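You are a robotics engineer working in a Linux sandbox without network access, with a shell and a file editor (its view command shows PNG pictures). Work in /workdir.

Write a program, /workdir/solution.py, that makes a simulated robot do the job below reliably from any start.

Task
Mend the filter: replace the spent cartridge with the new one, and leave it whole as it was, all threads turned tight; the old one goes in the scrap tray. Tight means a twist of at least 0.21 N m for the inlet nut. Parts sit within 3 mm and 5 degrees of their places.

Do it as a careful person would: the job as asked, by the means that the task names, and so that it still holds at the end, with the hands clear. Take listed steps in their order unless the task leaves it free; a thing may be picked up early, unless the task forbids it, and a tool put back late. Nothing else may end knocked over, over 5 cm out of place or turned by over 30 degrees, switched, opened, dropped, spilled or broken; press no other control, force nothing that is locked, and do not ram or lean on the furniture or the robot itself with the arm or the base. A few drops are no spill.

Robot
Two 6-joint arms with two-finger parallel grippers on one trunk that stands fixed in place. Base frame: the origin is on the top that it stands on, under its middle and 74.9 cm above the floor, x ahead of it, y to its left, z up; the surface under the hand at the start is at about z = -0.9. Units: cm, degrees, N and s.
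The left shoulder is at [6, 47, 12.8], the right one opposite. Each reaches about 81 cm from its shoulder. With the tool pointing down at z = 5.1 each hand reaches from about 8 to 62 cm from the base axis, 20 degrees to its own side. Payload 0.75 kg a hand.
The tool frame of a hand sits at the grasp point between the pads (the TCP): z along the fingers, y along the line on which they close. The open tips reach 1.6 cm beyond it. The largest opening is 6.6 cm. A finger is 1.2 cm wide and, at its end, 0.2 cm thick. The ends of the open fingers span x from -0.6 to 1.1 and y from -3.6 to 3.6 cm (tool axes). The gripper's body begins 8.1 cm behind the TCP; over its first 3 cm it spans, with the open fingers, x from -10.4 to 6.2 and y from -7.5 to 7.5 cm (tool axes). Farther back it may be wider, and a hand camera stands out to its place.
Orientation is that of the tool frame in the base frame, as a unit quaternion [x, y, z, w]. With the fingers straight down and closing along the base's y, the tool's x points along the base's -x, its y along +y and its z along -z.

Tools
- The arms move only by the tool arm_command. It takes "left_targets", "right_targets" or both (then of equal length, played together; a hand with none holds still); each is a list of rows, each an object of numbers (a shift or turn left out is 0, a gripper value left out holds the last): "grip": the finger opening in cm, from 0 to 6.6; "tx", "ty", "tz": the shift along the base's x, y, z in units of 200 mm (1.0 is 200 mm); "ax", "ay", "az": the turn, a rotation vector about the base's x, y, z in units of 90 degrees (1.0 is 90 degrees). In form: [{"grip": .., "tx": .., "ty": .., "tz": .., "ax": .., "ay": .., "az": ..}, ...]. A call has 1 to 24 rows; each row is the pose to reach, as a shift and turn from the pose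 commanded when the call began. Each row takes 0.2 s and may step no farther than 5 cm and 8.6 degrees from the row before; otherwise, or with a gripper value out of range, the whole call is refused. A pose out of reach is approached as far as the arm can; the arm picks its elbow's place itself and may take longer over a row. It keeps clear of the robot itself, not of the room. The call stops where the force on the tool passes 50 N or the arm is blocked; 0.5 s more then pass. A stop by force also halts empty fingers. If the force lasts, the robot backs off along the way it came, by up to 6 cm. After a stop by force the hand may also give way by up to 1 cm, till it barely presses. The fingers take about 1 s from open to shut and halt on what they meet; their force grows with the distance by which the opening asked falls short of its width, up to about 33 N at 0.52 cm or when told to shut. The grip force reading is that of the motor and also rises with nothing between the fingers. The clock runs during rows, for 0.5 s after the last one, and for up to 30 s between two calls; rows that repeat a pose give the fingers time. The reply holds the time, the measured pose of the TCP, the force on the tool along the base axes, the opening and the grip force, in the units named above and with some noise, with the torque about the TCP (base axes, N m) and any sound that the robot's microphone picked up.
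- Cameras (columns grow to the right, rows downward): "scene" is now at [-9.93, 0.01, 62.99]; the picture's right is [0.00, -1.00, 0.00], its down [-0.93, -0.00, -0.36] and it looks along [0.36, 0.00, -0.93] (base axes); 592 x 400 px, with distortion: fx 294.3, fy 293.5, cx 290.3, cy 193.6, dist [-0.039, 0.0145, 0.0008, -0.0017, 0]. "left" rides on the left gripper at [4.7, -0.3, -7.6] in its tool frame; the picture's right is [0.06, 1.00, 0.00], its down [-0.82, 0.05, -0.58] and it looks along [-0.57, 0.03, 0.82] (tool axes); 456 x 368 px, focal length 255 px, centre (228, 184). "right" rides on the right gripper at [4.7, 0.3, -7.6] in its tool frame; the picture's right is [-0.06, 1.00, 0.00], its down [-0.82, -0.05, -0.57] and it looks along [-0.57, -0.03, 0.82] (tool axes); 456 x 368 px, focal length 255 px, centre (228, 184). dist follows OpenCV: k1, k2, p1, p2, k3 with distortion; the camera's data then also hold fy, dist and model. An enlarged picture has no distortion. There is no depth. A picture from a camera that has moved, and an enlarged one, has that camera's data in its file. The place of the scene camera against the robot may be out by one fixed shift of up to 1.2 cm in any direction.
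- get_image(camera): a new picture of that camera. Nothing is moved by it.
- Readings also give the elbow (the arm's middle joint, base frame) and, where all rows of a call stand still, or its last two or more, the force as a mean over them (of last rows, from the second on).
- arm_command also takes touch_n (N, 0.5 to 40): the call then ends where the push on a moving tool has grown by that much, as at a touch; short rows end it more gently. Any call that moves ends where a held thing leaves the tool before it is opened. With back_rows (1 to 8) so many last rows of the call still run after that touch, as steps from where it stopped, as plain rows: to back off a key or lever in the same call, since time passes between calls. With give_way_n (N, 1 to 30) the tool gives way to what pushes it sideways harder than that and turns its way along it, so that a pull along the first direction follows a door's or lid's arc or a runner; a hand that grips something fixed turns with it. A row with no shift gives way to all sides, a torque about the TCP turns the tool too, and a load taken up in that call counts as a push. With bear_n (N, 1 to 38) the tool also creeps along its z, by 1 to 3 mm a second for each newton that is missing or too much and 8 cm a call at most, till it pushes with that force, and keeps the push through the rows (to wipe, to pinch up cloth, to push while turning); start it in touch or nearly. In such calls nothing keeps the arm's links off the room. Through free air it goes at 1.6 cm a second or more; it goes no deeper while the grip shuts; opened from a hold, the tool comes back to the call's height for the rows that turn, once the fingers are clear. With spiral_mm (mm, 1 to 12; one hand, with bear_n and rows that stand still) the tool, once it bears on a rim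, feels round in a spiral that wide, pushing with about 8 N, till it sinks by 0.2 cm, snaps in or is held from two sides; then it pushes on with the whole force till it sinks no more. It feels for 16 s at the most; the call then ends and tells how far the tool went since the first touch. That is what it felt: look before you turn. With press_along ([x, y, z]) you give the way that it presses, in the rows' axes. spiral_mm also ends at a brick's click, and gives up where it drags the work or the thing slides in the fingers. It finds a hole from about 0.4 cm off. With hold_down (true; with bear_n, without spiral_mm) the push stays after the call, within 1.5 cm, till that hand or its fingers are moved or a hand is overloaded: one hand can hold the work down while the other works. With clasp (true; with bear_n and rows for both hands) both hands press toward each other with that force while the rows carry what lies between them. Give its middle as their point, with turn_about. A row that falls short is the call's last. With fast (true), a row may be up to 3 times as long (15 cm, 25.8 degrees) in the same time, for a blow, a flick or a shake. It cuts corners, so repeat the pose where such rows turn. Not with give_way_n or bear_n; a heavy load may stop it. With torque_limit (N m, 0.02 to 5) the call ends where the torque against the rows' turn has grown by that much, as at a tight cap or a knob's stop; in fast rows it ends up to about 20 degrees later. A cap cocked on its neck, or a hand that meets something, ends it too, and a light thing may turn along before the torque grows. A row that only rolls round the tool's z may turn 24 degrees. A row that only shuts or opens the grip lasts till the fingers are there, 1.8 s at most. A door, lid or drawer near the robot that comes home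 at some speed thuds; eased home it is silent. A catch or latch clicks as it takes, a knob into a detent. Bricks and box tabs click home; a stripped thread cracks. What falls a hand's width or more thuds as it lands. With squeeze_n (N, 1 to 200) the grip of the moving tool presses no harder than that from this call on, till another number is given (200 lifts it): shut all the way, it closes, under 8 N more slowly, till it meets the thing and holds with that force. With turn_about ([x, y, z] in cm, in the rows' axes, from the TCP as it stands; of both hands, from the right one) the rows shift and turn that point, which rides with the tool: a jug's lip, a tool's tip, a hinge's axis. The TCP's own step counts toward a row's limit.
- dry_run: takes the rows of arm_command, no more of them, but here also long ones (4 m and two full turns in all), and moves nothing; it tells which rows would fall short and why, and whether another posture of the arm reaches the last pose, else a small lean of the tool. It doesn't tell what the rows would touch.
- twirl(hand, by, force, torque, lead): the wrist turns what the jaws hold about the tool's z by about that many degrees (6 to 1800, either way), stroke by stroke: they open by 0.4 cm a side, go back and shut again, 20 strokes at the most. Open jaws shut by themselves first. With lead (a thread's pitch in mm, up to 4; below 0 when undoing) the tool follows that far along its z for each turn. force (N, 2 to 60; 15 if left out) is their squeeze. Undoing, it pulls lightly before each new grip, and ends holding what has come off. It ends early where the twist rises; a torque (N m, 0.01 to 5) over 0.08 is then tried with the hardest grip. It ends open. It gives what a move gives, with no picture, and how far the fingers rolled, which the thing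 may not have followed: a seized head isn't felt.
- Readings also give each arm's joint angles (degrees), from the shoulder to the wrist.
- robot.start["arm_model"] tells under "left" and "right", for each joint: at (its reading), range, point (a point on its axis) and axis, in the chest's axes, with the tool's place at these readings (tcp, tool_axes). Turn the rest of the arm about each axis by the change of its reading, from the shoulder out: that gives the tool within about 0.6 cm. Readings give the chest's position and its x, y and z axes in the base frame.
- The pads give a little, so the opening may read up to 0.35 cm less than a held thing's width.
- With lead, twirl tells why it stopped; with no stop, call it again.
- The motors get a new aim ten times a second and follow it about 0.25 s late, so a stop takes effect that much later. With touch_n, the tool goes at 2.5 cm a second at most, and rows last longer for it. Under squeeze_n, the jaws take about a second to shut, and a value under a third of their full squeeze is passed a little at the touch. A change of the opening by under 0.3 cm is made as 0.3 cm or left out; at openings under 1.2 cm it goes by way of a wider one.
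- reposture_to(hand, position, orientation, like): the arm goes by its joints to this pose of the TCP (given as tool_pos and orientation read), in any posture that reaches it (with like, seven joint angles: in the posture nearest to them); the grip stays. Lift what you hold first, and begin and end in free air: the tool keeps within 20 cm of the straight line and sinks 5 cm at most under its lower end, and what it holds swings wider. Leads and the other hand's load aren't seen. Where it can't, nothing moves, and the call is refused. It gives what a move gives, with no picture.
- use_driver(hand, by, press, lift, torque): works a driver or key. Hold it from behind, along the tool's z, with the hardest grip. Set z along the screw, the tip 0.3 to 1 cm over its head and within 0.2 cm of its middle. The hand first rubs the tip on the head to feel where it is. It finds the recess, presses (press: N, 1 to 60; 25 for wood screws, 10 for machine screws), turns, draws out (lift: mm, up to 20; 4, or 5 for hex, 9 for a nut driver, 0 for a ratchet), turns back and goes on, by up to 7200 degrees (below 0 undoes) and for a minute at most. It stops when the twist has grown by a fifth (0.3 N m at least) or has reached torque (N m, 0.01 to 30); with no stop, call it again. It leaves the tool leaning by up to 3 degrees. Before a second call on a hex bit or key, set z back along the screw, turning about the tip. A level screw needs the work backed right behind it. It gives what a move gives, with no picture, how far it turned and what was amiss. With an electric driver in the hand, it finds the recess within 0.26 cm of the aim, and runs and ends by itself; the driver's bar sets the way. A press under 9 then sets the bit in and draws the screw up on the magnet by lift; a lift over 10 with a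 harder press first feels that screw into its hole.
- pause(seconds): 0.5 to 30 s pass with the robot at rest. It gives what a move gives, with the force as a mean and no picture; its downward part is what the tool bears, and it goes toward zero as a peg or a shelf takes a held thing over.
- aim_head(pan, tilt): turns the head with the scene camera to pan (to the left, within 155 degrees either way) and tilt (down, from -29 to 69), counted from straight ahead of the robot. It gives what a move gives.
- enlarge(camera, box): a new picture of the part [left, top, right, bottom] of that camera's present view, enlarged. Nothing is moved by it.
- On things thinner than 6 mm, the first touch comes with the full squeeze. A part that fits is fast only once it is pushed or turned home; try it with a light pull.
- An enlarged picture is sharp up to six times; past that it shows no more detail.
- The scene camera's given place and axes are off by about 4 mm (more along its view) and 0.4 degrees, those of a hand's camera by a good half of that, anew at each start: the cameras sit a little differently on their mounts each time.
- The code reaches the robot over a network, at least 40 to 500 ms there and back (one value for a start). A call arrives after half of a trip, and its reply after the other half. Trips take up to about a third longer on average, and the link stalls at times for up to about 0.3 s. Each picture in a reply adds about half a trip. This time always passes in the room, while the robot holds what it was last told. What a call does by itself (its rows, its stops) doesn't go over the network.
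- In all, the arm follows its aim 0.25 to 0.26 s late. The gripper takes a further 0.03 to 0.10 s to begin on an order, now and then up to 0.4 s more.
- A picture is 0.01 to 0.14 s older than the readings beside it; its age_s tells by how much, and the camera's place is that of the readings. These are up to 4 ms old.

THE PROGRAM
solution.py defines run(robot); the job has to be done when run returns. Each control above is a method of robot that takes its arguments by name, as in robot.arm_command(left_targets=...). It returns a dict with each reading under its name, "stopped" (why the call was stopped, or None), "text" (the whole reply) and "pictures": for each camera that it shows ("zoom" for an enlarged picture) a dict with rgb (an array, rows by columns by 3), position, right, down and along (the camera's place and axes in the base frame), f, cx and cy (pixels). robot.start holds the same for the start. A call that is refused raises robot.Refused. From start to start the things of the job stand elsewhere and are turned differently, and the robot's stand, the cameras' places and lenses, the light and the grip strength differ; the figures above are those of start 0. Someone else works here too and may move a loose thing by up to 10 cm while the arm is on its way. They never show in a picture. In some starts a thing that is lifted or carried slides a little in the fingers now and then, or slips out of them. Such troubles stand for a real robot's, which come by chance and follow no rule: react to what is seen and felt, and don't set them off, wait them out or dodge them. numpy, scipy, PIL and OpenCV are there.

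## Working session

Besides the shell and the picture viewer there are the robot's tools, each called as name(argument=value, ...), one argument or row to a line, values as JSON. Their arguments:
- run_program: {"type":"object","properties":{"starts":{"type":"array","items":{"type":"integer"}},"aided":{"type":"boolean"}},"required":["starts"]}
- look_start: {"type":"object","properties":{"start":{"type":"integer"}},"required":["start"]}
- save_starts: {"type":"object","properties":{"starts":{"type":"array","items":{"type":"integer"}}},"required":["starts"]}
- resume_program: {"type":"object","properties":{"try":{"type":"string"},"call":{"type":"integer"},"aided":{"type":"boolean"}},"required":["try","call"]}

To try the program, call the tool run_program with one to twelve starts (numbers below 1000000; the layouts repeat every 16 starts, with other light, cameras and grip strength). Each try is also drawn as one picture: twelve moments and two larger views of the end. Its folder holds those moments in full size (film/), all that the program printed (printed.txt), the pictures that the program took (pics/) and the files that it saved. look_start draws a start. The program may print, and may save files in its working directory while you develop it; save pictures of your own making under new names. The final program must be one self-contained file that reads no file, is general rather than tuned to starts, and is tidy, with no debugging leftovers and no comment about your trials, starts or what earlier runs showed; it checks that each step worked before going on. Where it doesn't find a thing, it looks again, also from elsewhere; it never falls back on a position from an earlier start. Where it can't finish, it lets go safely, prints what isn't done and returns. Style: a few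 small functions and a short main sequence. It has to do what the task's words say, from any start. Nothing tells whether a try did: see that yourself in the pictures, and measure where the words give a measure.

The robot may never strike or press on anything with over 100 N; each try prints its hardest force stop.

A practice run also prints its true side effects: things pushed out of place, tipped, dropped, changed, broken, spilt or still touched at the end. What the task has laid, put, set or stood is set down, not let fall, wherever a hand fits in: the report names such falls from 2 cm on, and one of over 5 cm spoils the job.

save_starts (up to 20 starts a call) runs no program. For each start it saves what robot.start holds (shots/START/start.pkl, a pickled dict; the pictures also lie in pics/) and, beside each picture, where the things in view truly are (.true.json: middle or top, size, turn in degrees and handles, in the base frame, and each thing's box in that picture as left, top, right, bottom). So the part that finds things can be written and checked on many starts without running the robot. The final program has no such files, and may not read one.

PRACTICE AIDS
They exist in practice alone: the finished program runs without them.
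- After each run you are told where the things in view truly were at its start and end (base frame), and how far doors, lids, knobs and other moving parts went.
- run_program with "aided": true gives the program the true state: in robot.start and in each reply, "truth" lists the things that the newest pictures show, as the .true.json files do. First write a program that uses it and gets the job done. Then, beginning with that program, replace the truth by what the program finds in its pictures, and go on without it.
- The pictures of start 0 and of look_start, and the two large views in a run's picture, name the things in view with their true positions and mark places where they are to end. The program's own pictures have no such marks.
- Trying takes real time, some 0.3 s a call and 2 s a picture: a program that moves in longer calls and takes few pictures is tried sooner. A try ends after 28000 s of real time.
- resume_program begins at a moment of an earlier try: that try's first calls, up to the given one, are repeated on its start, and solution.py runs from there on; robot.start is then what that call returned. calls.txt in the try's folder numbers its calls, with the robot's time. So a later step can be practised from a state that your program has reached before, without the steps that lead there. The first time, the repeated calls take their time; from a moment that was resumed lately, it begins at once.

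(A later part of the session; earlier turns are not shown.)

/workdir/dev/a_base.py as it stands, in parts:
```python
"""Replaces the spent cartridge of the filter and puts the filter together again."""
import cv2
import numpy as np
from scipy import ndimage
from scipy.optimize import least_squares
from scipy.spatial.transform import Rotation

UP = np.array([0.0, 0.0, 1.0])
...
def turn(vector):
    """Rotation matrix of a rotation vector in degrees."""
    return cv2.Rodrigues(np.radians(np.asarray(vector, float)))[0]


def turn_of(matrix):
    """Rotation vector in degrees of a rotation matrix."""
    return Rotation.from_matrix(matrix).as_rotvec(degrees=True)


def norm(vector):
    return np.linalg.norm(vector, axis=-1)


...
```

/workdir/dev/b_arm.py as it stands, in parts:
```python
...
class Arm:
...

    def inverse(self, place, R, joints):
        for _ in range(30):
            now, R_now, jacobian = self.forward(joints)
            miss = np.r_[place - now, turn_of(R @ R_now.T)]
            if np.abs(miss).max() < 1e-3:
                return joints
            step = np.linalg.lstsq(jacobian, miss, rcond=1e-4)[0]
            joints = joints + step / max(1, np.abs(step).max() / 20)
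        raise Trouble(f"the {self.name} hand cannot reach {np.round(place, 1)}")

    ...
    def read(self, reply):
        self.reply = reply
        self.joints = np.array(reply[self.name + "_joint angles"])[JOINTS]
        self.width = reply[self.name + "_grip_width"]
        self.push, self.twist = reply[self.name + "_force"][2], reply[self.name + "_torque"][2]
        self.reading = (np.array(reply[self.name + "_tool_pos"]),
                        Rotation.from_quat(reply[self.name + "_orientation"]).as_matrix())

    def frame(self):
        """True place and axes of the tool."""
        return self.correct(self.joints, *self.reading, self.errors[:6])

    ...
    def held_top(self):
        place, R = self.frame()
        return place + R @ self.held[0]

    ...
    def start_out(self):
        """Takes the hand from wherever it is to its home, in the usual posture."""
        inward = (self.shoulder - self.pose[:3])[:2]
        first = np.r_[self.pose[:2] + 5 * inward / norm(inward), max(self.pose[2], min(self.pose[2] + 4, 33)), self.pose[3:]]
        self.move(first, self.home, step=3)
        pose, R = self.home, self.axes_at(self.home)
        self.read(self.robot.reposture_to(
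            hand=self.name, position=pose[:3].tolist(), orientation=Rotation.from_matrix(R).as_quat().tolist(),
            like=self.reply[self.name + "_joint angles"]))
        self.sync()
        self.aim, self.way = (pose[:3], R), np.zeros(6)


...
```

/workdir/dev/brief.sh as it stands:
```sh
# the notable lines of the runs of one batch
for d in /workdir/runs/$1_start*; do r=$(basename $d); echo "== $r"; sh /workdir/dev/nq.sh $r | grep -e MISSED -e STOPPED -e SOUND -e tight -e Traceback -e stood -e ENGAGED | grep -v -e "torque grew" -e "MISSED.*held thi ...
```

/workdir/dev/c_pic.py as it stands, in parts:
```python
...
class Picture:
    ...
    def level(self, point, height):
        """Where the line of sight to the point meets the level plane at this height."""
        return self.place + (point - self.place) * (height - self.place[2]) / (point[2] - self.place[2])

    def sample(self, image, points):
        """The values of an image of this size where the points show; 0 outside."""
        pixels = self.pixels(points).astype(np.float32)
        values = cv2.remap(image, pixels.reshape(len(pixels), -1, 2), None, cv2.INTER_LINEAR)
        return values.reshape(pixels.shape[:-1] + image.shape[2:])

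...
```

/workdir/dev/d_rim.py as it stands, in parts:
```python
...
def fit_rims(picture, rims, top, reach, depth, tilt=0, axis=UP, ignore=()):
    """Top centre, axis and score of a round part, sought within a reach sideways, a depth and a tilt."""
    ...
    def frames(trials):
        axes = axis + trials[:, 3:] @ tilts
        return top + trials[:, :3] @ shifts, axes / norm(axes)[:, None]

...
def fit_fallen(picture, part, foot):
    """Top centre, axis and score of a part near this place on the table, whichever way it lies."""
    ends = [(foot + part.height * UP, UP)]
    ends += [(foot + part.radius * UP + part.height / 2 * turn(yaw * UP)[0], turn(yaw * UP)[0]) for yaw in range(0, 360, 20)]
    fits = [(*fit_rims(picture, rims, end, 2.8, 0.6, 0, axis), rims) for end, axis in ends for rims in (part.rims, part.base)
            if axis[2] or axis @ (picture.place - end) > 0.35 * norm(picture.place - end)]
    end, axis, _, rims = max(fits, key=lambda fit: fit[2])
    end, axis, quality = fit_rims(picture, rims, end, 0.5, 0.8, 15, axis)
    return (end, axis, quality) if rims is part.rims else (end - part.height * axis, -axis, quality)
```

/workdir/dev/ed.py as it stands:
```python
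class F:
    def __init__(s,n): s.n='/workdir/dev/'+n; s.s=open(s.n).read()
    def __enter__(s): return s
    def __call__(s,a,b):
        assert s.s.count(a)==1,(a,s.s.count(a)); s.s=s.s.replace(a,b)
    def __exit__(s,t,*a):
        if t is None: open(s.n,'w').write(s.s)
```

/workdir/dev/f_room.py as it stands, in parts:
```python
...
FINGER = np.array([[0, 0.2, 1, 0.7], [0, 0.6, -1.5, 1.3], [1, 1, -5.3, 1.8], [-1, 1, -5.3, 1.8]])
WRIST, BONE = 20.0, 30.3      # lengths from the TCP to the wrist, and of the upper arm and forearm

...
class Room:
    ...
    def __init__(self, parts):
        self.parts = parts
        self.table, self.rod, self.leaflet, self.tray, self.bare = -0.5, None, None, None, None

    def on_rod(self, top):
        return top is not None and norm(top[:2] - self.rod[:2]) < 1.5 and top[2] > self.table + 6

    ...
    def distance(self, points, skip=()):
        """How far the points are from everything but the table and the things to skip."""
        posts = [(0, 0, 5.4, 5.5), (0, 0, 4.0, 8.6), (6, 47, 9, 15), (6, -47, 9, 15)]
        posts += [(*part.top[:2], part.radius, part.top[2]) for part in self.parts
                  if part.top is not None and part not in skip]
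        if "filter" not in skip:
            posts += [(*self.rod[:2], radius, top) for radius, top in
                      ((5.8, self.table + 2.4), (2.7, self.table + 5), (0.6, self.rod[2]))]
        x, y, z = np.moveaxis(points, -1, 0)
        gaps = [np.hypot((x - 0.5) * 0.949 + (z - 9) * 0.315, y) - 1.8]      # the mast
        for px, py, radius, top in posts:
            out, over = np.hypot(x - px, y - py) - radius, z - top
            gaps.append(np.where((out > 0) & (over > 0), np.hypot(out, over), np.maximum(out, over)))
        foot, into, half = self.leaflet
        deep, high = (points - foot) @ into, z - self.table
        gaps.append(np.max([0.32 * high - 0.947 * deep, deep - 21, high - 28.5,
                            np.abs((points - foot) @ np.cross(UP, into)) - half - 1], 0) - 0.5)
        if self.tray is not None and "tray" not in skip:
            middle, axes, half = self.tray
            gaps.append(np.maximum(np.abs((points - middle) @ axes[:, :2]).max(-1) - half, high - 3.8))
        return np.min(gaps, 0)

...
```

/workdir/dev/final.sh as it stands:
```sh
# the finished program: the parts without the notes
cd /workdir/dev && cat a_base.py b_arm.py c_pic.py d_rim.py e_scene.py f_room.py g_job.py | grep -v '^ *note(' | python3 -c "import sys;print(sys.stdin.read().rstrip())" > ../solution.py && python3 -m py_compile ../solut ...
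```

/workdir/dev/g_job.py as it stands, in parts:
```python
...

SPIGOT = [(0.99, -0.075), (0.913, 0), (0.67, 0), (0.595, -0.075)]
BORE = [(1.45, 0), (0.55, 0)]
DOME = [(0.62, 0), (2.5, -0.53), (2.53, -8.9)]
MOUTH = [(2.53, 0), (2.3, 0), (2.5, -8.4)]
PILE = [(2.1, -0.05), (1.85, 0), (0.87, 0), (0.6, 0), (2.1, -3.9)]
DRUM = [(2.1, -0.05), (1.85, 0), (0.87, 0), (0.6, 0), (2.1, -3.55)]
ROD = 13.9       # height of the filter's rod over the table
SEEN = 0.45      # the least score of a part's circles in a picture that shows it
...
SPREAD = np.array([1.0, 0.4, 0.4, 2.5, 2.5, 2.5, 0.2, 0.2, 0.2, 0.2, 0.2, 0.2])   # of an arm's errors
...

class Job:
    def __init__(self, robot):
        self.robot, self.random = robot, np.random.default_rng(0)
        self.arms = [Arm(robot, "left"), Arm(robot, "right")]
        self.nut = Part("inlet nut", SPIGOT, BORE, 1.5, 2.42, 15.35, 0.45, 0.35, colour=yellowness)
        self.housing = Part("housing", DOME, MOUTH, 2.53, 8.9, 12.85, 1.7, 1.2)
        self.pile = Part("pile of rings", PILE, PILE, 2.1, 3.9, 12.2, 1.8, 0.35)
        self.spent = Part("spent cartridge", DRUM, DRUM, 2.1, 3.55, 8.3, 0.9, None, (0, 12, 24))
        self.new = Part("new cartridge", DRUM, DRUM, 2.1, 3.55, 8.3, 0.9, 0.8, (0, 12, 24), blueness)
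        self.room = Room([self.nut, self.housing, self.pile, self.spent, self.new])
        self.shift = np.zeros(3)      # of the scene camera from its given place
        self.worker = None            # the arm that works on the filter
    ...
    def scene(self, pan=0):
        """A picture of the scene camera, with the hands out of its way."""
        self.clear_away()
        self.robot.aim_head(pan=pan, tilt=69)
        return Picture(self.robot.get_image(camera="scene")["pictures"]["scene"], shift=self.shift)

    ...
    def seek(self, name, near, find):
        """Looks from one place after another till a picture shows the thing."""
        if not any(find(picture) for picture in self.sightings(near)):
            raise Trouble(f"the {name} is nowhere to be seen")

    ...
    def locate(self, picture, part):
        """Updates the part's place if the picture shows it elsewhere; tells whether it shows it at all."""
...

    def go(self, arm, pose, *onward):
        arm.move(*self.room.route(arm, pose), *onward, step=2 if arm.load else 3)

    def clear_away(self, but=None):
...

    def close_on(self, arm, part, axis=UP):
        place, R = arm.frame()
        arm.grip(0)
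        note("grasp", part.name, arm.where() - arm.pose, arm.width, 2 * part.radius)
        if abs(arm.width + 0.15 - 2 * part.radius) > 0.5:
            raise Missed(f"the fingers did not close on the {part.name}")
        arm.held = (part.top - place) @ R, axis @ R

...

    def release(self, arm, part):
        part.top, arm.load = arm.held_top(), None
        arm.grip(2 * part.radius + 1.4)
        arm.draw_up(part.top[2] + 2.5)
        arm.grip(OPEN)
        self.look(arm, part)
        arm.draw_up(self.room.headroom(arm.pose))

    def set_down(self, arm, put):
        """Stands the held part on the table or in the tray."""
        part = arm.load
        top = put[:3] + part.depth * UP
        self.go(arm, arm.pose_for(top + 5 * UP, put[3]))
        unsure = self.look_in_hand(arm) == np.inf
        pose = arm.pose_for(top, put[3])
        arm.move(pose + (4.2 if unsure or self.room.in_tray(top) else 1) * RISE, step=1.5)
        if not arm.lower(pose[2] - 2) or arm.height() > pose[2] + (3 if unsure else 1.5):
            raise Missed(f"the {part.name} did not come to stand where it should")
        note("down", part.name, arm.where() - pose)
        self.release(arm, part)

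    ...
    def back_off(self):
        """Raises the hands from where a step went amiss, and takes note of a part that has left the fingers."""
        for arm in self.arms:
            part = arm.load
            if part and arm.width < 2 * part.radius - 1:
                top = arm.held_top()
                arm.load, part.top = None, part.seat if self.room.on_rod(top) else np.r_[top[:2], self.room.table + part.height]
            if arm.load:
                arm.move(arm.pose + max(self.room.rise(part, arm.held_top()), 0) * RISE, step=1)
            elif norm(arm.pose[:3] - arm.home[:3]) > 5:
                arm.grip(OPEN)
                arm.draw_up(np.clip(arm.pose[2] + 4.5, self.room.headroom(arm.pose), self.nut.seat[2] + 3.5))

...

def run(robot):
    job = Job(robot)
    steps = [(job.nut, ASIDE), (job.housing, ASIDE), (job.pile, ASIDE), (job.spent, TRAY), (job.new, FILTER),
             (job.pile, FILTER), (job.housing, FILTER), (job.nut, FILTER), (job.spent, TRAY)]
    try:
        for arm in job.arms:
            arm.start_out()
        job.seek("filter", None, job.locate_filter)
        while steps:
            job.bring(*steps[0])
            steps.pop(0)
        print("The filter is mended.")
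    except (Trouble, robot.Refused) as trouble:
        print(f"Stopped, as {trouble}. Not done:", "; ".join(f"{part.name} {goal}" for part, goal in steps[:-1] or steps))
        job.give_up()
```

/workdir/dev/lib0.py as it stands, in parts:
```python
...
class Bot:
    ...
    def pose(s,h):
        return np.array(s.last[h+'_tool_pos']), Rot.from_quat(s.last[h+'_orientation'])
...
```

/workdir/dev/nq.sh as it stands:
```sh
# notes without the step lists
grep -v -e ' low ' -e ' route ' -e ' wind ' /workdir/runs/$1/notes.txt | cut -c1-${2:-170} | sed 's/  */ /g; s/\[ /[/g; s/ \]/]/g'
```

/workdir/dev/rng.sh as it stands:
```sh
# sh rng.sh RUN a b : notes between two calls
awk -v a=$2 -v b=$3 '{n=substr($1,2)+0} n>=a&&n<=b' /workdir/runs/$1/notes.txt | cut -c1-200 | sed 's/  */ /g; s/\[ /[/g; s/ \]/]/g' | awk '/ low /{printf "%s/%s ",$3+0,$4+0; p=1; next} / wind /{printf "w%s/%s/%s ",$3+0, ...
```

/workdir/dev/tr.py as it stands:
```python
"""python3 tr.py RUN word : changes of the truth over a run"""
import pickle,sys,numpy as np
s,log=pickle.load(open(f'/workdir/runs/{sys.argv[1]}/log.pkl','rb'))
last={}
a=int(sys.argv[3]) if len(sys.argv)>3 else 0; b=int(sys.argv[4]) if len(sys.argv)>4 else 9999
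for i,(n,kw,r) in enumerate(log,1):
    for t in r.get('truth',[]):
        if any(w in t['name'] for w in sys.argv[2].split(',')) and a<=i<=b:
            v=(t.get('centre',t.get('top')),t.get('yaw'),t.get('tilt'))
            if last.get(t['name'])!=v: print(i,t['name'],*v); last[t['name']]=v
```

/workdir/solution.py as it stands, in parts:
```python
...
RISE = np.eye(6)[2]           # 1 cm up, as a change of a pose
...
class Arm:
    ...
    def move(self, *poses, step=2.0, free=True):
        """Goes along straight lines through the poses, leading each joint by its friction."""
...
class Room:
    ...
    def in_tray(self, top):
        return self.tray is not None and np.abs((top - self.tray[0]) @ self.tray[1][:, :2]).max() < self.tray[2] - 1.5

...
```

run_program(
  starts=[151,157,158,159,160,161,162,163,164,165,166,167],
  aided=true,
)

```text
start 151: the program ran to its end; ended at 1136 s after 624 calls; force stops 0; side effects: none; picture: runs/045_start151/film.png
truly, at the start (base frame, cm): new cartridge middle [23.7, 7.1, 1.7], turned -136.0 degrees; filter housing middle [13.4, 8.3, 8.6], turned -78.0 degrees; inlet nut middle [13.4, 8.3, 14.6], turned 46.0 degrees; scrap top [22.2, -12.8, 0.3], turned -163.0 degrees; leaflet middle [45.1, 18.4, 13.7], turned -73.0 degrees; scrap tray middle [22.2, -12.8, 1.5], turned -163.0 degrees
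truly, at the end (base frame, cm): filter housing middle [13.4, 8.4, 8.6], turned -78.0 degrees; inlet nut middle [13.4, 8.3, 14.5], turned 0.0 degrees; spent cartridge middle [21.8, -12.5, 2.1], turned -96.0 degrees; scrap top [22.2, -12.8, 0.3], turned -163.0 degrees; leaflet middle [45.1, 18.4, 13.7], turned -73.0 degrees; scrap tray middle [22.2, -12.8, 1.5], turned -163.0 degrees
The filter is mended.

start 157: the program ran to its end; ended at 925 s after 584 calls; force stops 0; side effects: none; picture: runs/045_start157/film.png
truly, at the start (base frame, cm): new cartridge middle [21.3, -5.0, 1.2], turned -69.0 degrees; filter housing middle [13.2, 5.4, 7.8], turned -102.0 degrees; inlet nut middle [13.2, 5.4, 13.5], turned -5.0 degrees; scrap top [2.9, -28.1, -0.1], turned -102.0 degrees; leaflet middle [45.1, -2.5, 12.3], turned -102.0 degrees; scrap tray middle [2.9, -28.1, 1.2], turned -102.0 degrees
truly, at the end (base frame, cm): filter housing middle [13.2, 5.4, 7.8], turned -104.0 degrees; inlet nut middle [13.2, 5.4, 13.5], turned -11.0 degrees; spent cartridge middle [3.1, -28.0, 1.6], turned -87.0 degrees; scrap top [2.8, -28.0, -0.1], turned -102.0 degrees; scrap tray middle [2.8, -28.0, 1.2], turned -102.0 degrees
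The filter is mended.

start 158: the program ran to its end; ended at 1023 s after 576 calls; force stops 0; side effects: none; picture: runs/045_start158/film.png
truly, at the start (base frame, cm): new cartridge middle [18.6, 11.9, 1.0], turned 135.0 degrees; filter housing middle [12.1, -9.1, 7.7], turned 102.0 degrees; inlet nut middle [12.1, -9.1, 13.6], turned 7.0 degrees; scrap top [8.0, 25.8, -0.4], turned 102.0 degrees; scrap tray middle [8.0, 25.8, 1.0], turned 102.0 degrees
truly, at the end (base frame, cm): filter housing middle [12.2, -9.1, 7.7], turned 103.0 degrees; inlet nut middle [12.1, -9.1, 13.5], turned 177.0 degrees; spent cartridge middle [7.9, 25.1, 1.4], turned 146.0 degrees; scrap top [8.0, 25.8, -0.4], turned 102.0 degrees; scrap tray middle [8.0, 25.8, 1.0], turned 102.0 degrees
The filter is mended.

start 159: the program ran to its end; ended at 1129 s after 554 calls; force stops 0; side effects: none; picture: runs/045_start159/film.png
truly, at the start (base frame, cm): new cartridge middle [24.9, 11.4, 1.3], turned 72.0 degrees; filter housing middle [14.9, 10.0, 8.0], turned -101.0 degrees; inlet nut middle [14.9, 10.0, 13.7], turned -101.0 degrees; scrap top [5.3, -23.8, -0.1], turned -101.0 degrees; leaflet middle [42.1, -2.1, 12.4], turned -114.0 degrees; scrap tray middle [5.3, -23.8, 1.2], turned -101.0 degrees
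truly, at the end (base frame, cm): new cartridge middle [14.9, 10.0, 6.2], turned -2.0 degrees; filter housing middle [14.9, 10.0, 8.0], turned -102.0 degrees; inlet nut middle [14.9, 10.0, 13.7], turned -67.0 degrees; spent cartridge middle [4.6, -24.3, 1.7], turned -119.0 degrees; scrap top [5.3, -23.7, -0.1], turned -101.0 degrees; scrap tray middle [5.3, -23.7, 1.2], turned -101.0 degrees
The filter is mended.

start 160: the program ran to its end; ended at 932 s after 594 calls; force stops 0; side effects: none; picture: runs/045_start160/film.png
truly, at the start (base frame, cm): new cartridge middle [9.6, -3.0, 0.9], turned 155.0 degrees; filter housing middle [9.9, 11.0, 7.5], turned -100.0 degrees; inlet nut middle [9.9, 11.0, 13.3], turned -94.0 degrees; scrap top [1.1, -23.0, -0.5], turned -100.0 degrees; leaflet middle [32.3, -2.2, 13.2], turned -84.0 degrees
truly, at the end (base frame, cm): filter housing middle [10.0, 11.0, 7.5], turned -98.0 degrees; inlet nut middle [9.9, 11.0, 13.2], turned 53.0 degrees; spent cartridge middle [1.1, -23.0, 1.3], turned -129.0 degrees; scrap top [1.1, -23.0, -0.5], turned -100.0 degrees
The filter is mended.

start 161: the program ran to its end; ended at 891 s after 520 calls; force stops 0; side effects: none; picture: runs/045_start161/film.png
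truly, at the start (base frame, cm): new cartridge middle [8.6, -9.6, 1.2], turned -152.0 degrees; filter housing middle [17.4, 9.0, 7.8], turned -94.0 degrees; inlet nut middle [17.4, 9.0, 13.7], turned 126.0 degrees; scrap top [12.1, -25.8, -0.2], turned -94.0 degrees; leaflet middle [44.8, 6.5, 13.4], turned -114.0 degrees; scrap tray middle [12.1, -25.8, 1.1], turned -94.0 degrees
truly, at the end (base frame, cm): filter housing middle [17.3, 8.9, 7.8], turned -95.0 degrees; inlet nut middle [17.4, 9.0, 13.4], turned -160.0 degrees; spent cartridge middle [11.4, -25.6, 1.6], turned -141.0 degrees; scrap top [12.1, -25.8, -0.2], turned -94.0 degrees; scrap tray middle [12.1, -25.8, 1.1], turned -94.0 degrees
The filter is mended.

start 162: the program ran to its end; ended at 1180 s after 757 calls; force stops 0; side effects: none; picture: runs/045_start162/film.png
truly, at the start (base frame, cm): new cartridge middle [9.3, -7.4, 1.3], turned -179.0 degrees; filter housing middle [12.4, 10.3, 8.2], turned -90.0 degrees; inlet nut middle [12.4, 10.3, 14.2], turned -90.0 degrees; scrap top [9.2, -24.6, -0.2], turned -90.0 degrees; leaflet middle [33.6, 14.0, 13.4], turned -75.0 degrees; scrap tray middle [9.2, -24.6, 1.2], turned -90.0 degrees
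truly, at the end (base frame, cm): filter housing middle [12.4, 10.3, 8.2], turned -91.0 degrees; inlet nut middle [12.4, 10.3, 14.2], turned 143.0 degrees; spent cartridge middle [8.7, -24.7, 1.7], turned -166.0 degrees; scrap top [9.3, -24.5, -0.2], turned -90.0 degrees; leaflet middle [33.6, 14.0, 13.4], turned -75.0 degrees; scrap tray middle [9.3, -24.5, 1.2], turned -90.0 degrees
The filter is mended.

start 163: the program ran to its end; ended at 1143 s after 667 calls; force stops 0; side effects: none; picture: runs/045_start163/film.png
truly, at the start (base frame, cm): new cartridge middle [16.7, -8.2, 1.0], turned 142.0 degrees; filter housing middle [14.4, 8.7, 7.7], turned -99.0 degrees; inlet nut middle [14.4, 8.7, 13.5], turned 56.0 degrees; scrap top [5.8, -25.3, -0.5], turned -99.0 degrees; leaflet middle [44.2, 17.1, 11.6], turned -104.0 degrees; scrap tray middle [5.8, -25.3, 0.8], turned -99.0 degrees
truly, at the end (base frame, cm): filter housing middle [14.4, 8.7, 7.7], turned 94.0 degrees; inlet nut middle [14.4, 8.7, 13.4], turned 107.0 degrees; spent cartridge middle [6.4, -25.2, 1.3], turned -167.0 degrees; scrap top [5.8, -25.1, -0.5], turned -99.0 degrees; leaflet middle [44.2, 17.1, 11.6], turned -104.0 degrees; scrap tray middle [5.8, -25.1, 0.8], turned -99.0 degrees
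The filter is mended.

start 164: the program ran to its end; ended at 1018 s after 591 calls; force stops 0; side effects: none; picture: runs/045_start164/film.png
truly, at the start (base frame, cm): new cartridge middle [8.3, -9.4, 1.8], turned 59.0 degrees; filter housing middle [10.7, 9.0, 8.7], turned -96.0 degrees; inlet nut middle [10.7, 9.0, 14.9], turned -139.0 degrees; scrap top [4.3, -25.5, 0.4], turned -96.0 degrees; leaflet middle [35.3, -0.8, 13.3], turned -84.0 degrees; scrap tray middle [4.3, -25.5, 1.8], turned -96.0 degrees
truly, at the end (base frame, cm): filter housing middle [10.7, 9.0, 8.7], turned -47.0 degrees; inlet nut middle [10.7, 9.0, 14.6], turned 105.0 degrees; spent cartridge middle [4.9, -24.4, 2.2], turned -118.0 degrees; scrap top [4.3, -25.5, 0.4], turned -96.0 degrees; scrap tray middle [4.3, -25.5, 1.8], turned -96.0 degrees
The filter is mended.

start 165: the program ran to its end; ended at 985 s after 588 calls; force stops 0; side effects: none; picture: runs/045_start165/film.png
truly, at the start (base frame, cm): new cartridge middle [27.8, 7.3, 0.9], turned -83.0 degrees; filter housing middle [19.8, 11.9, 7.6], turned -93.0 degrees; inlet nut middle [19.8, 11.9, 13.7], turned 64.0 degrees; scrap top [15.2, -22.9, -0.6], turned -93.0 degrees; leaflet middle [43.9, -2.3, 11.5], turned -89.0 degrees; scrap tray middle [15.2, -22.9, 0.7], turned -93.0 degrees
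truly, at the end (base frame, cm): new cartridge middle [19.8, 11.9, 5.8], turned -107.0 degrees; filter housing middle [19.8, 12.0, 7.6], turned -91.0 degrees; inlet nut middle [19.8, 11.9, 13.5], turned -60.0 degrees; spent cartridge middle [14.3, -22.8, 1.3], turned -139.0 degrees; scrap top [15.2, -22.9, -0.6], turned -93.0 degrees; scrap tray middle [15.2, -22.9, 0.7], turned -93.0 degrees
The filter is mended.

start 166: the program ran to its end; ended at 1267 s after 628 calls; force stops 0; side effects: none; picture: runs/045_start166/film.png
truly, at the start (base frame, cm): new cartridge middle [12.8, -8.5, 1.2], turned -123.0 degrees; filter housing middle [12.6, 12.6, 8.2], turned -100.0 degrees; inlet nut middle [12.6, 12.6, 14.5], turned -37.0 degrees; scrap top [3.7, -21.4, -0.3], turned -100.0 degrees; leaflet middle [39.3, 14.1, 12.4], turned -118.0 degrees
truly, at the end (base frame, cm): filter housing middle [12.6, 12.6, 8.2], turned -101.0 degrees; inlet nut middle [12.6, 12.6, 14.2], turned -44.0 degrees; spent cartridge middle [3.9, -20.7, 1.6], turned -125.0 degrees; scrap top [3.7, -21.4, -0.3], turned -100.0 degrees; leaflet middle [39.3, 14.1, 12.4], turned -118.0 degrees; scrap tray middle [3.7, -21.4, 1.0], turned -100.0 degrees
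The filter is mended.

start 167: the program ran to its end; ended at 1124 s after 669 calls; force stops 0; side effects: none; picture: runs/045_start167/film.png
truly, at the start (base frame, cm): new cartridge middle [23.7, 7.1, 1.7], turned -136.0 degrees; filter housing middle [13.4, 8.3, 8.6], turned -78.0 degrees; inlet nut middle [13.4, 8.3, 14.6], turned 46.0 degrees; scrap top [22.2, -12.8, 0.3], turned -163.0 degrees; leaflet middle [45.1, 18.4, 13.7], turned -73.0 degrees
truly, at the end (base frame, cm): new cartridge middle [13.4, 8.4, 6.8], turned 167.0 degrees; filter housing middle [13.3, 8.4, 8.6], turned -57.0 degrees; inlet nut middle [13.4, 8.3, 14.5], turned -34.0 degrees; spent cartridge middle [22.2, -11.9, 2.1], turned -98.0 degrees; scrap top [22.3, -12.7, 0.3], turned -163.0 degrees; leaflet middle [45.1, 18.4, 13.7], turned -73.0 degrees; scrap tray middle [22.3, -12.7, 1.5], turned -163.0 degrees
The filter is mended.
```

```bash
cd /workdir/dev; sh brief.sh 045
```

```text
== 045_start151
[615] tight [0.51]
== 045_start157
[473] NOT ENGAGED 0
[575] tight [0.16 0.23 0.36 0.46]
== 045_start158
[567] tight [0.18 0.08 0.22 0.29 0.44 0.57]
== 045_start159
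[545] tight [0.24 0.29 0.44 0.51]
== 045_start160
[585] tight [0.62]
== 045_start161
[511] tight [0.22 0.18 0.16 0.21 0.31 0.41 0.49]
== 045_start162
[748] tight [0.3 0.49]
== 045_start163
[245] MISSED the spent cartridge did not come to stand where it should
[524] NOT ENGAGED 0
[658] tight [0.44 0.35 0.32 0.43 0.47]
== 045_start164
[582] tight [0.11 0.24 0.27 0.41 0.42 0.44 0.56]
== 045_start165
[579] tight [0.43 0.59]
== 045_start166
[175] MISSED the pile of rings slid in the fingers
[619] tight [0.3 0.18 0.23 0.3 0.43 0.5]
== 045_start167
[486] MISSED the inlet nut is not where it was
[660] tight [0.35 0.42 0.49]
```

```bash
cd /workdir/dev; sh rng.sh 045_start163 215 300 | grep -v "spot" | cut -c1-330; python3 tr.py 045_start163 "spent,scrap tray" 215 300 | tr '\n' ';' | cut -c1-2500
```

```text
[217] view [-0.04 0.02 -0.1] 0.79
[217] route [-0.46 -3.8 -0.83] [-1.44 -4.08 0.21] 3.22 -4.32 2.88
[220] view [0.05 0.07 -0.03] 0.78
[220] route [2.08 -1.92 -1.32] [-0.09 0.08 0.57] 3.23 2.41 2.90
[222] view [-0.06 0.02 -0.07] 0.62
[224] view [-0.09 0.07 -0.06] 0.56
[226] view [-0.04 -0.03 0.03] 0.65
[228] view [0. -0. -0.04] 0.62
[230] view [0. -0. 0.04] 0.57
[232] view [0.02 -0.02 0.] 0.67
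[232] view [-0.01 0.01 -0.01] 0.59
[232] view [0.03 0. -0.02] 0.72
[232] view [0.01 -0.02 0.01] 0.50
[232] view [0.01 0. -0.06] 0.84
[232] view [-0. 0. -0.02] 0.79
[232] view [-0.02 0.01 -0.02] 0.62
[232] view [-0.09 0.05 -0.04] 0.57
[232] view [-0.02 -0.04 0.05] 0.65
[232] view [0.01 0. -0.03] 0.62
[232] view [-0.01 -0.02 0.03] 0.57
[232] view [0.02 -0.01 0.01] 0.67
[232] calibrate right [-1.28 -0.12 -0.02 2.41 0.88 -0.03 0.24 0.14 -0.41 0.02 0.05 0.01 14.66 8.92 7.19 1.01] 
[232] route [-0.24 -1.59 3.33] [0.24 -2.33 0.61] 2.89 1.16 2.88
[234] look spent cartridge [14.69 8.92 7.17] [0.03 0. -0.02] 0.72
[236] grasp spent cartridge [-0.06 -0.02 -0.18 0.1 -0.14 0.26] 4.12 4.26
[238] route [-2.65 -14. 3.77] [3.98 14. 12.26] 0.74 0.74 0.74
[241] in hand spent cartridge [0.38 -0.08 2.25] [2.04 0.04 -0.41] 0.96 [0.95] 4.10
4.2/-0.07 4.4/0.03 
[245] MISSED the spent cartridge did not come to stand where it should
[246] route [9.69 -3.48 9.03] [-3.26 5.2 -3.85] 4.40 0.21 2.92
[256] in hand spent cartridge [-0.05 -0.02 -0.] [-0.51 0.72 0.1] 1.10 [1.26] 4.10
3.5/-0.07 3.5/-0.11 2.8/-0.04 5.1/0.01 9.6/0.33 
[263] down spent cartridge [0.15 0.01 -0.17 0.14 0.56 -0.37]
[267] look spent cartridge [30.14 -11.97 2.45] [-0.02 0.01 -0.04] 1.08
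[271] plan spent cartridge [16.65 inf 9.28 0.55] right [30.14 -11.97 1.55 45. 0. 0.] [6.3 -25.25 2.17 0. 0. 0.] True
[273] look spent cartridge [30.08 -11.96 2.45] [-0.06 0.01 -0.01] 1.17
[276] grasp spent cartridge [0.05 -0.1 -0.22 0.19 -0.3 0.05] 4.01 4.26
[278] route [-6.51 -3.97 4.59] [11.61 6.43 7.85] 0.75 0.53 0.75
[281] in hand spent cartridge [-0.03 -0.09 -0.12] [0.48 0.12 0.] 1.20 [1.69] 4.01
3.4/-0.04 4.8/-0.05 4.3/0.02 4.3/0.03 4.8/-0.03 3.8/0.08 5.2/0 4/0.08 4/0.02 3.3/0.1 3.7/0.07 4.7/0.11 3.8/0.13 4.6/0.09 7/0.09 19.7/0.37 
[299] down spent cartridge [-0.04 0.29 -0.23 -0.02 0.97 0.19]
215 spent cartridge [14.5, 8.7, 5.9] -99.0 0;215 scrap tray [5.8, -25.3, 0.8] -99.0 0;236 spent cartridge [14.4, 8.6, 5.9] -100.0 0;237 spent cartridge [14.4, 8.7, 5.9] -100.0 0;238 spent cartridge [14.5, 8.7, 15.7] -100.0 1;239 spent cartridge [8.1, -20.0, 9.8] -141.0 2;240 spent cartridge [6.7, -25.2, 4.9] -138.0 2;242 spent cartridge [6.3, -25.5, 6.0] -137.0 1;243 spent cartridge [6.4, -25.5, 5.4] -137.0 1;244 spent cartridge [6.4, -25.6, 5.2] -137.0 1;246 spent cartridge [6.2, -25.5, 10.3] -137.0 1;247 spent cartridge [26.7, -42.1, 29.5] -167.0 11;248 spent cartridge [26.8, -42.3, 29.7] -168.0 11;255 spent cartridge [30.0, -12.1, 6.0] -156.0 1;257 spent cartridge [29.9, -12.0, 2.1] -156.0 1;258 spent cartridge [29.9, -12.0, 1.8] -156.0 1;259 spent cartridge [29.9, -12.0, 1.5] -156.0 1;260 spent cartridge [29.9, -12.1, 1.2] -156.0 1;261 spent cartridge [29.9, -12.1, 1.0] -156.0 1;262 spent cartridge [30.0, -11.9, 1.0] -156.0 1;264 spent cartridge [30.0, -12.0, 1.0] -156.0 0;276 spent cartridge [30.1, -11.9, 1.0] -156.0 0;277 spent cartridge [30.0, -11.9, 3.6] -155.0 0;278 spent cartridge [30.0, -11.8, 6.2] -156.0 0;279 spent cartridge [6.9, -25.2, 7.3] -168.0 1;280 spent cartridge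 [6.6, -25.4, 7.2] -167.0 1;281 spent cartridge [6.5, -25.4, 7.2] -167.0 1;282 spent cartridge [6.4, -25.5, 5.7] -167.0 0;283 spent cartridge [6.3, -25.5, 5.4] -167.0 0;284 spent cartridge [6.3, -25.5, 5.1] -167.0 0;285 spent cartridge [6.4, -25.5, 4.9] -167.0 0;286 spent cartridge [6.3, -25.5, 4.6] -167.0 0;287 spent cartridge [6.3, -25.5, 4.2] -167.0 0;288 spent cartridge [6.3, -25.5, 4.0] -167.0 0;289 spent cartridge [6.3, -25.5, 3.7] -167.0 0;290 spent cartridge [6.3, -25.6, 3.4] -167.0 0;291 spent cartridge [6.3, -25.6, 3.1] -167.0 0;292 spent cartridge [6.3, -25.5, 2.9] -167.0 0;293 spent cartridge [6.3, -25.5, 2.5] -167.0 0;294 spent cartridge [6.3, -25.5, 2.3] -167.0 0;295 spent cartridge [6.3, -25.5, 2.0] -167.0 0;296 spent cartridge [6.3, -25.4, 1.6] -167.0 0;297 spent cartridge [6.4, -25.4, 1.3] -167.0 0;298 spent cartridge [6.4, -25.1, 1.3] -167.0 0;298 scrap tray [5.8, -25.1, 0.8] -99.0 0;299 spent cartridge [6.4, -25.2, 1.3] -167.0 0;
```

```bash
cd /workdir/runs; ls -d 0[2-4]*_start* | wc -l; python3 - <<'EOF'
import glob,re,os
n=0
for f in sorted(glob.glob('/workdir/runs/0[2-4]*_start*/notes.txt')):
    L=open(f).read().split('\n'); run=f.split('/')[3]
    if len(L)<200: continue
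    n+=1
    last=None
    for i,l in enumerate(L):
        m=re.match(r'\[(\d+)\] grasp (\D+?) \[',l)
        if m: last=(int(m[1]),m[2])
        if 'STOPPED' in l and 'held thing' in l:
            c=int(l[1:l.index(']')]); print(run,'OUT',last[1],'calls after grasp',c-last[0], re.sub(r'.*stopped in','',l)[:30])
        m=re.match(r'\[(\d+)\] in hand (\D+?) \[([^\]]*)\] \[([^\]]*)\] (\S+)',l)
        if m:
            v=[float(x) for x in m[3].split()]; t=[float(x) for x in m[4].split()]
            if v[2]>0.45 or max(map(abs,t))>8: print(run,'slide',m[2],'after',int(m[1])-last[0],v,t[:2],m[5])
print(n)
EOF
```

```text
109
021_start0 slide top rings after 2 [-0.14, -0.2, 0.81] [-0.06, -2.34] 1.45
027_start32 slide spent cartridge after 2 [-1.19, 0.37, 2.74] [-10.03, 3.56] 0.40
027_start34 slide spent cartridge after 2 [-1.33, -0.2, 3.02] [-9.56, 6.37] 0.47
027_start34 slide spent cartridge after 2 [-1.4, -0.22, 2.95] [-9.51, 6.33] 0.46
027_start34 OUT inlet nut calls after grasp 1  row 9 (left hand): the held t
027_start34 slide inlet nut after 7 [1.1, -0.32, 1.08] [-5.21, 14.1] 0.21
027_start34 slide inlet nut after 84 [-0.55, -0.05, 0.62] [-2.5, -3.88] 1.19
027_start34 OUT inlet nut calls after grasp 4  row 7 (left hand): the held t
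028_start47 slide housing after 2 [0.0, 0.04, 0.64] [-0.93, -0.65] 1.31
031_start76 slide housing after 5 [-0.04, -0.04, 0.56] [-1.07, -0.36] 1.26
031_start76 slide new cartridge after 2 [-0.93, 0.27, 2.4] [-11.67, 2.8] 0.69
031_start76 slide new cartridge after 2 [-0.6, 0.09, 0.63] [-5.52, 0.99] 0.62
031_start76 slide new cartridge after 6 [-0.7, -0.12, 0.73] [-4.79, -0.87] 0.85
031_start76 slide new cartridge after 133 [-0.53, 0.07, 0.64] [-0.14, 0.21] 0.84
031_start76 slide housing after 176 [0.04, 0.04, 0.57] [1.34, 0.5] 1.16
032_start80 OUT inlet nut calls after grasp 1  row 7 (left hand): the held t
032_start81 slide housing after 51 [0.1, 0.06, 0.48] [2.3, 0.86] 0.81
032_start84 slide housing after 76 [-0.2, 0.05, 0.6] [-3.11, -0.45] 1.00
032_start92 slide housing after 103 [-1.33, 0.07, 1.16] [-8.58, 0.52] 0.93
036_start88 slide new cartridge after 2 [0.1, 0.11, 0.75] [1.0, 0.04] 1.30
036_start93 OUT spent cartridge calls after grasp 2  row 4 (right hand): the held 
036_start93 OUT new cartridge calls after grasp 4  row 5 (left hand): the held t
036_start95 OUT housing calls after grasp 3  row 5 (left hand): the held t
039_start34 OUT inlet nut calls after grasp 10  row 2 (left hand): the held t
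039_start95 OUT inlet nut calls after grasp 6  row 5 (left hand): the held t
039_start95 OUT inlet nut calls after grasp 1  row 10 (left hand): the held 
039_start96 slide pile of rings after 2 [0.05, -0.06, 0.94] [-0.48, 0.48] 1.27
040_start100 slide pile of rings after 2 [0.02, 0.14, 1.71] [-0.52, -2.39] 1.25
040_start100 slide pile of rings after 2 [0.05, 0.11, 1.7] [0.29, 0.24] 1.26
040_start101 slide pile of rings after 5 [-0.09, -0.03, 0.96] [-3.74, -0.11] 1.33
040_start106 OUT inlet nut calls after grasp 1  row 6 (left hand): the held t
040_start107 OUT new cartridge calls after grasp 3  row 5 (left hand): the held t
040_start108 OUT inlet nut calls after grasp 6  row 8 (left hand): the held t
041_start124 slide housing after 105 [0.0, 0.03, 0.51] [-0.56, -0.98] 0.80
041_start137 OUT inlet nut calls after grasp 1  row 7 (left hand): the held t
044_start146 slide housing after 69 [-0.99, 0.13, 0.34] [-8.65, 0.52] 0.86
044_start151 slide housing after 5 [-0.16, 0.01, 0.71] [-1.55, 0.79] 1.44
044_start151 slide pile of rings after 2 [-0.1, -0.08, 1.06] [0.37, -13.42] 1.39
045_start151 slide housing after 5 [-0.15, -0.02, 0.84] [-1.75, 0.31] 1.41
045_start160 slide housing after 96 [-0.0, 0.02, 0.54] [0.22, -2.54] 0.74
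045_start163 slide spent cartridge after 5 [0.38, -0.08, 2.25] [2.04, 0.04] 0.96
045_start166 slide pile of rings after 2 [-0.19, -0.01, 1.1] [0.06, 0.88] 1.30
95
```

```bash
cd /workdir/dev; cat > /tmp/e2.py <<'EOF'
from ed import F
with F('g_job.py') as rep:
    rep('''        arm.move(pose + (4.2 if unsure or self.room.in_tray(top) else 1) * RISE, step=1.5)
''','''        above = pose + (4.2 if unsure or self.room.in_tray(top) else 1) * RISE
        arm.move(above + 0.6 * RISE, above, step=1.5)
''')
EOF
PYTHONPATH=. python3 /tmp/e2.py && sh final.sh; python3 -m pyflakes ../solution.py 2>&1 | head; awk 'length>120{n++} length>130{print NR": "length} END{print n" lines over 120"}' ../solution.py; python3 - <<'EOF'
import ast,re,collections
src=open('/workdir/solution.py').read(); t=ast.parse(src)
for f in ast.walk(t):
    if isinstance(f,ast.FunctionDef):
        st={n.id for n in ast.walk(f) if isinstance(n,ast.Name) and isinstance(n.ctx,ast.Store)}|{a.arg for a in f.args.args}
        ld={n.id for n in ast.walk(f) if isinstance(n,ast.Name) and isinstance(n.ctx,ast.Load)}
        u=st-ld-{'_','self'}
        if u: print(f.name,u)
        if len(re.findall(r'\b'+f.name+r'\b',src))<2: print('unused',f.name)
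        if f.end_lineno-f.lineno>22: print('long',f.name,f.end_lineno-f.lineno)
EOF
```

```text
1
1223 ../solution.py
python3.13: No module named pyflakes
471: 132
13 lines over 120
long fit_rims 23
long find_leaflet 24
unused run
long route 30
long calibrate 37
long thread 24
long stand_up 23
long bring 26
```

```bash
cd /workdir; awk 'length>120{print NR": "$0}' solution.py
```

```text
155:             steps = [np.r_[(place - self.aim[0]) / 20, turn_of(R @ self.aim[1].T) / 90] for place, R in frames[first:first + 24]]
266:         first = np.r_[self.pose[:2] + 5 * inward / norm(inward), max(self.pose[2], min(self.pose[2] + 4, 33)), self.pose[3:]]
290: EVEN = np.array([0.75487767, 0.56984029, 0.41421356, 0.30277564, 0.14005494, 0.61803399])   # strides that fill a box evenly
427:     ends += [(foot + part.radius * UP + part.height / 2 * turn(yaw * UP)[0], turn(yaw * UP)[0]) for yaw in range(0, 360, 20)]
428:     fits = [(*fit_rims(picture, rims, end, 2.8, 0.6, 0, axis), rims) for end, axis in ends for rims in (part.rims, part.base)
471:         return np.clip(shades[:3] - shades[3:], -0.05, 0.25).mean((0, 2)) + scene.sample(ink, foot[:, None] + inside @ page).mean(1)
653:         cost = np.maximum(3.5 - gap, 0) ** 2 + 30 * np.maximum(0.8 - gap, 0) + (rolls / 70) ** 2 + (poses[..., 4] / 15) ** 2
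661:         cost = np.maximum(7 - gap, 0) ** 2 / 4 + np.maximum(8 - space, 0) ** 2 / 6 + away / 10 + np.maximum(16 - away, 0) / 2
733:             if quality > 1.5 * SEEN and (not self.worker or room.distance(picture.level(top, height), [part, "tray"]) > -0.5):
822:                          values[:12] / SPREAD, (values[12:15] - guess - grown) / doubt, (values[15] - part.scale) / 0.04]
1147:                 arm.load, part.top = None, part.seat if self.room.on_rod(top) else np.r_[top[:2], self.room.table + part.height]
1170:             self.seek(part.name, self.room.rod if part.top is None else part.top, lambda picture: self.locate(picture, part))
1222:         print(f"Stopped, as {trouble}. Not done:", "; ".join(f"{part.name} {goal}" for part, goal in steps[:-1] or steps))
```

```bash
cd /workdir/dev; cat > /tmp/e3.py <<'EOF'
from ed import F
with F('a_base.py') as rep:
    rep('''"""Replaces the spent cartridge of the filter and puts the filter together again."""
''','''"""Replaces the spent cartridge of the filter and puts the filter together again.

The filter is a rod that carries the cartridge, a pile of three rings, the housing and the inlet nut.
All parts are round, and are found by fitting their circles to the edges in a picture.
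Units: cm, degrees, N and N m, in the base frame.
"""
''')
with F('b_arm.py') as rep:
    rep('''            steps = [np.r_[(place - self.aim[0]) / 20, turn_of(R @ self.aim[1].T) / 90] for place, R in frames[first:first + 24]]
''','''            steps = [np.r_[(place - self.aim[0]) / 20, turn_of(R @ self.aim[1].T) / 90]
                     for place, R in frames[first:first + 24]]
''')
    rep('''        inward = (self.shoulder - self.pose[:3])[:2]
        first = np.r_[self.pose[:2] + 5 * inward / norm(inward), max(self.pose[2], min(self.pose[2] + 4, 33)), self.pose[3:]]
        self.move(first, self.home, step=3)
''','''        inward, height = (self.shoulder - self.pose[:3])[:2], max(self.pose[2], min(self.pose[2] + 4, self.home[2]))
        self.move(np.r_[self.pose[:2] + 5 * inward / norm(inward), height, self.pose[3:]], self.home, step=3)
''')
    rep('''    def inverse(self, place, R, joints):
''','''    def inverse(self, place, R, joints):
        """The joint angles, near these, that give the tool this place and these axes."""
''')
with F('c_pic.py') as rep:
    rep('''EVEN = np.array([0.75487767, 0.56984029, 0.41421356, 0.30277564, 0.14005494, 0.61803399])   # strides that fill a box evenly
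''','''EVEN = np.array([0.75487767, 0.56984029, 0.41421356,      # strides that fill a box evenly
                 0.30277564, 0.14005494, 0.61803399])
''')
with F('d_rim.py') as rep:
    rep('''    ends = [(foot + part.height * UP, UP)]
    ends += [(foot + part.radius * UP + part.height / 2 * turn(yaw * UP)[0], turn(yaw * UP)[0]) for yaw in range(0, 360, 20)]
    fits = [(*fit_rims(picture, rims, end, 2.8, 0.6, 0, axis), rims) for end, axis in ends for rims in (part.rims, part.base)
''','''    ways = [turn(yaw * UP)[0] for yaw in range(0, 360, 20)]
    ends = [(foot + part.height * UP, UP)] + [(foot + part.radius * UP + part.height / 2 * way, way) for way in ways]
    fits = [(*fit_rims(picture, rims, end, 2.8, 0.6, 0, axis), rims)
            for end, axis in ends for rims in (part.rims, part.base)
''')
with F('e_scene.py') as rep:
    rep('''        return np.clip(shades[:3] - shades[3:], -0.05, 0.25).mean((0, 2)) + scene.sample(ink, foot[:, None] + inside @ page).mean(1)
''','''        contrast = np.clip(shades[:3] - shades[3:], -0.05, 0.25).mean((0, 2))
        return contrast + scene.sample(ink, foot[:, None] + inside @ page).mean(1)
''')
with F('f_room.py') as rep:
    rep('''        cost = np.maximum(3.5 - gap, 0) ** 2 + 30 * np.maximum(0.8 - gap, 0) + (rolls / 70) ** 2 + (poses[..., 4] / 15) ** 2
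''','''        cost = np.maximum(3.5 - gap, 0) ** 2 + 30 * np.maximum(0.8 - gap, 0)
        cost += (rolls / 70) ** 2 + (poses[..., 4] / 15) ** 2
''')
    rep('''        cost = np.maximum(7 - gap, 0) ** 2 / 4 + np.maximum(8 - space, 0) ** 2 / 6 + away / 10 + np.maximum(16 - away, 0) / 2
''','''        cost = np.maximum(7 - gap, 0) ** 2 / 4 + np.maximum(8 - space, 0) ** 2 / 6
        cost += away / 10 + np.maximum(16 - away, 0) / 2
''')
    rep('''        posts = [(0, 0, 5.4, 5.5), (0, 0, 4.0, 8.6), (6, 47, 9, 15), (6, -47, 9, 15)]
''','''        posts = list(TRUNK)
''')
    rep('''WRIST, BONE =''','''TRUNK = [(0, 0, 5.4, 5.5), (0, 0, 4.0, 8.6), (6, 47, 9, 15), (6, -47, 9, 15)]      # posts: x, y, radius, top
WRIST, BONE =''')
    rep('''        self.table, self.rod, self.leaflet, self.tray, self.bare = -0.5, None, None, None, None
''','''        self.table = -0.5      # roughly, till it is measured
        self.rod = self.leaflet = self.tray = self.bare = None
''')
with F('g_job.py') as rep:
    rep('''SPIGOT = [(0.99, -0.075), (0.913, 0), (0.67, 0), (0.595, -0.075)]
BORE = [(1.45, 0), (0.55, 0)]
DOME = [(0.62, 0), (2.5, -0.53), (2.53, -8.9)]
MOUTH = [(2.53, 0), (2.3, 0), (2.5, -8.4)]
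PILE = [(2.1, -0.05), (1.85, 0), (0.87, 0), (0.6, 0), (2.1, -3.9)]
DRUM = [(2.1, -0.05), (1.85, 0), (0.87, 0), (0.6, 0), (2.1, -3.55)]
''','''# The parts' shapes as circles (radius, height); their common scale is measured.
SPIGOT = [(0.99, -0.075), (0.913, 0), (0.67, 0), (0.595, -0.075)]      # the nut from above
BORE = [(1.45, 0), (0.55, 0)]                                          # and from below
DOME = [(0.62, 0), (2.5, -0.53), (2.53, -8.9)]                         # the housing from above
MOUTH = [(2.53, 0), (2.3, 0), (2.5, -8.4)]                             # and from below
PILE = [(2.1, -0.05), (1.85, 0), (0.87, 0), (0.6, 0), (2.1, -3.9)]     # the rings over the cartridge
DRUM = [(2.1, -0.05), (1.85, 0), (0.87, 0), (0.6, 0), (2.1, -3.55)]    # a cartridge
''')
    rep('''class Job:
''','''class Job:
    """The steps of the job, and what is known about the things."""

''')
    rep('''            if quality > 1.5 * SEEN and (not self.worker or room.distance(picture.level(top, height), [part, "tray"]) > -0.5):
                return top
''','''            apart = not self.worker or room.distance(picture.level(top, height), [part, "tray"]) > -0.5
            if apart and quality > 1.5 * SEEN:
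                return top
''')
    rep('''                         values[:12] / SPREAD, (values[12:15] - guess - grown) / doubt, (values[15] - part.scale) / 0.04]
''','''                         values[:12] / SPREAD, (values[12:15] - guess - grown) / doubt,
                         (values[15] - part.scale) / 0.04]
''')
    rep('''                top = arm.held_top()
                arm.load, part.top = None, part.seat if self.room.on_rod(top) else np.r_[top[:2], self.room.table + part.height]
''','''                top, arm.load = arm.held_top(), None
                part.top = part.seat if self.room.on_rod(top) else np.r_[top[:2], self.room.table + part.height]
''')
    rep('''            self.seek(part.name, self.room.rod if part.top is None else part.top, lambda picture: self.locate(picture, part))
''','''            near = self.room.rod if part.top is None else part.top
            self.seek(part.name, near, lambda picture: self.locate(picture, part))
''')
    rep('''        print(f"Stopped, as {trouble}. Not done:", "; ".join(f"{part.name} {goal}" for part, goal in steps[:-1] or steps))
''','''        left = "; ".join(f"{part.name} {goal}" for part, goal in dict.fromkeys(steps))
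        print(f"Stopped, as {trouble}. Not done: {left}.")
''')
    rep('''    def go(self, arm, pose, *onward):
''','''    def go(self, arm, pose, *onward):
        """Takes the hand on a free way to the pose, and straight on through any further poses."""
''')
    rep('''    def close_on(self, arm, part, axis=UP):
''','''    def close_on(self, arm, part, axis=UP):
        """Shuts the fingers and checks by their opening that they hold the part."""
''')
    rep('''    def release(self, arm, part):
''','''    def release(self, arm, part):
        """Lets go, draws back and checks that the part stands there."""
''')
    rep('''def run(robot):
''','''def run(robot):
    """Takes the filter apart, swaps the cartridge and builds it up again; the last step checks the tray."""
''')
    rep("and takes note of a part that has left the fingers","and sees whether a part has left the fingers")
EOF
PYTHONPATH=. python3 /tmp/e3.py && sh final.sh;  awk 'length>120{print NR": "$0}' ../solution.py; tail -22 ../solution.py; cp ../solution.py /workdir/dev/final_v1.py
```

```text
0
1247 ../solution.py
                step()
            except (Trouble, self.robot.Refused) as trouble:
                print(f"While letting go, {trouble}.")


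def run(robot):
    """Takes the filter apart, swaps the cartridge and builds it up again; the last step checks the tray."""
    job = Job(robot)
    steps = [(job.nut, ASIDE), (job.housing, ASIDE), (job.pile, ASIDE), (job.spent, TRAY), (job.new, FILTER),
             (job.pile, FILTER), (job.housing, FILTER), (job.nut, FILTER), (job.spent, TRAY)]
    try:
        for arm in job.arms:
            arm.start_out()
        job.seek("filter", None, job.locate_filter)
        while steps:
            job.bring(*steps[0])
            steps.pop(0)
        print("The filter is mended.")
    except (Trouble, robot.Refused) as trouble:
        left = "; ".join(f"{part.name} {goal}" for part, goal in dict.fromkeys(steps))
        print(f"Stopped, as {trouble}. Not done: {left}.")
        job.give_up()
```

```bash
cd /workdir/dev; sed -i 's/for part, goal in dict.fromkeys(steps))/for part, goal in steps[:-1] or steps)/' g_job.py && sh final.sh; tail -4 ../solution.py; cp ../solution.py /workdir/dev/final_v1.py
```

```text
0
1247 ../solution.py
    except (Trouble, robot.Refused) as trouble:
        left = "; ".join(f"{part.name} {goal}" for part, goal in steps[:-1] or steps)
        print(f"Stopped, as {trouble}. Not done: {left}.")
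        job.give_up()
```

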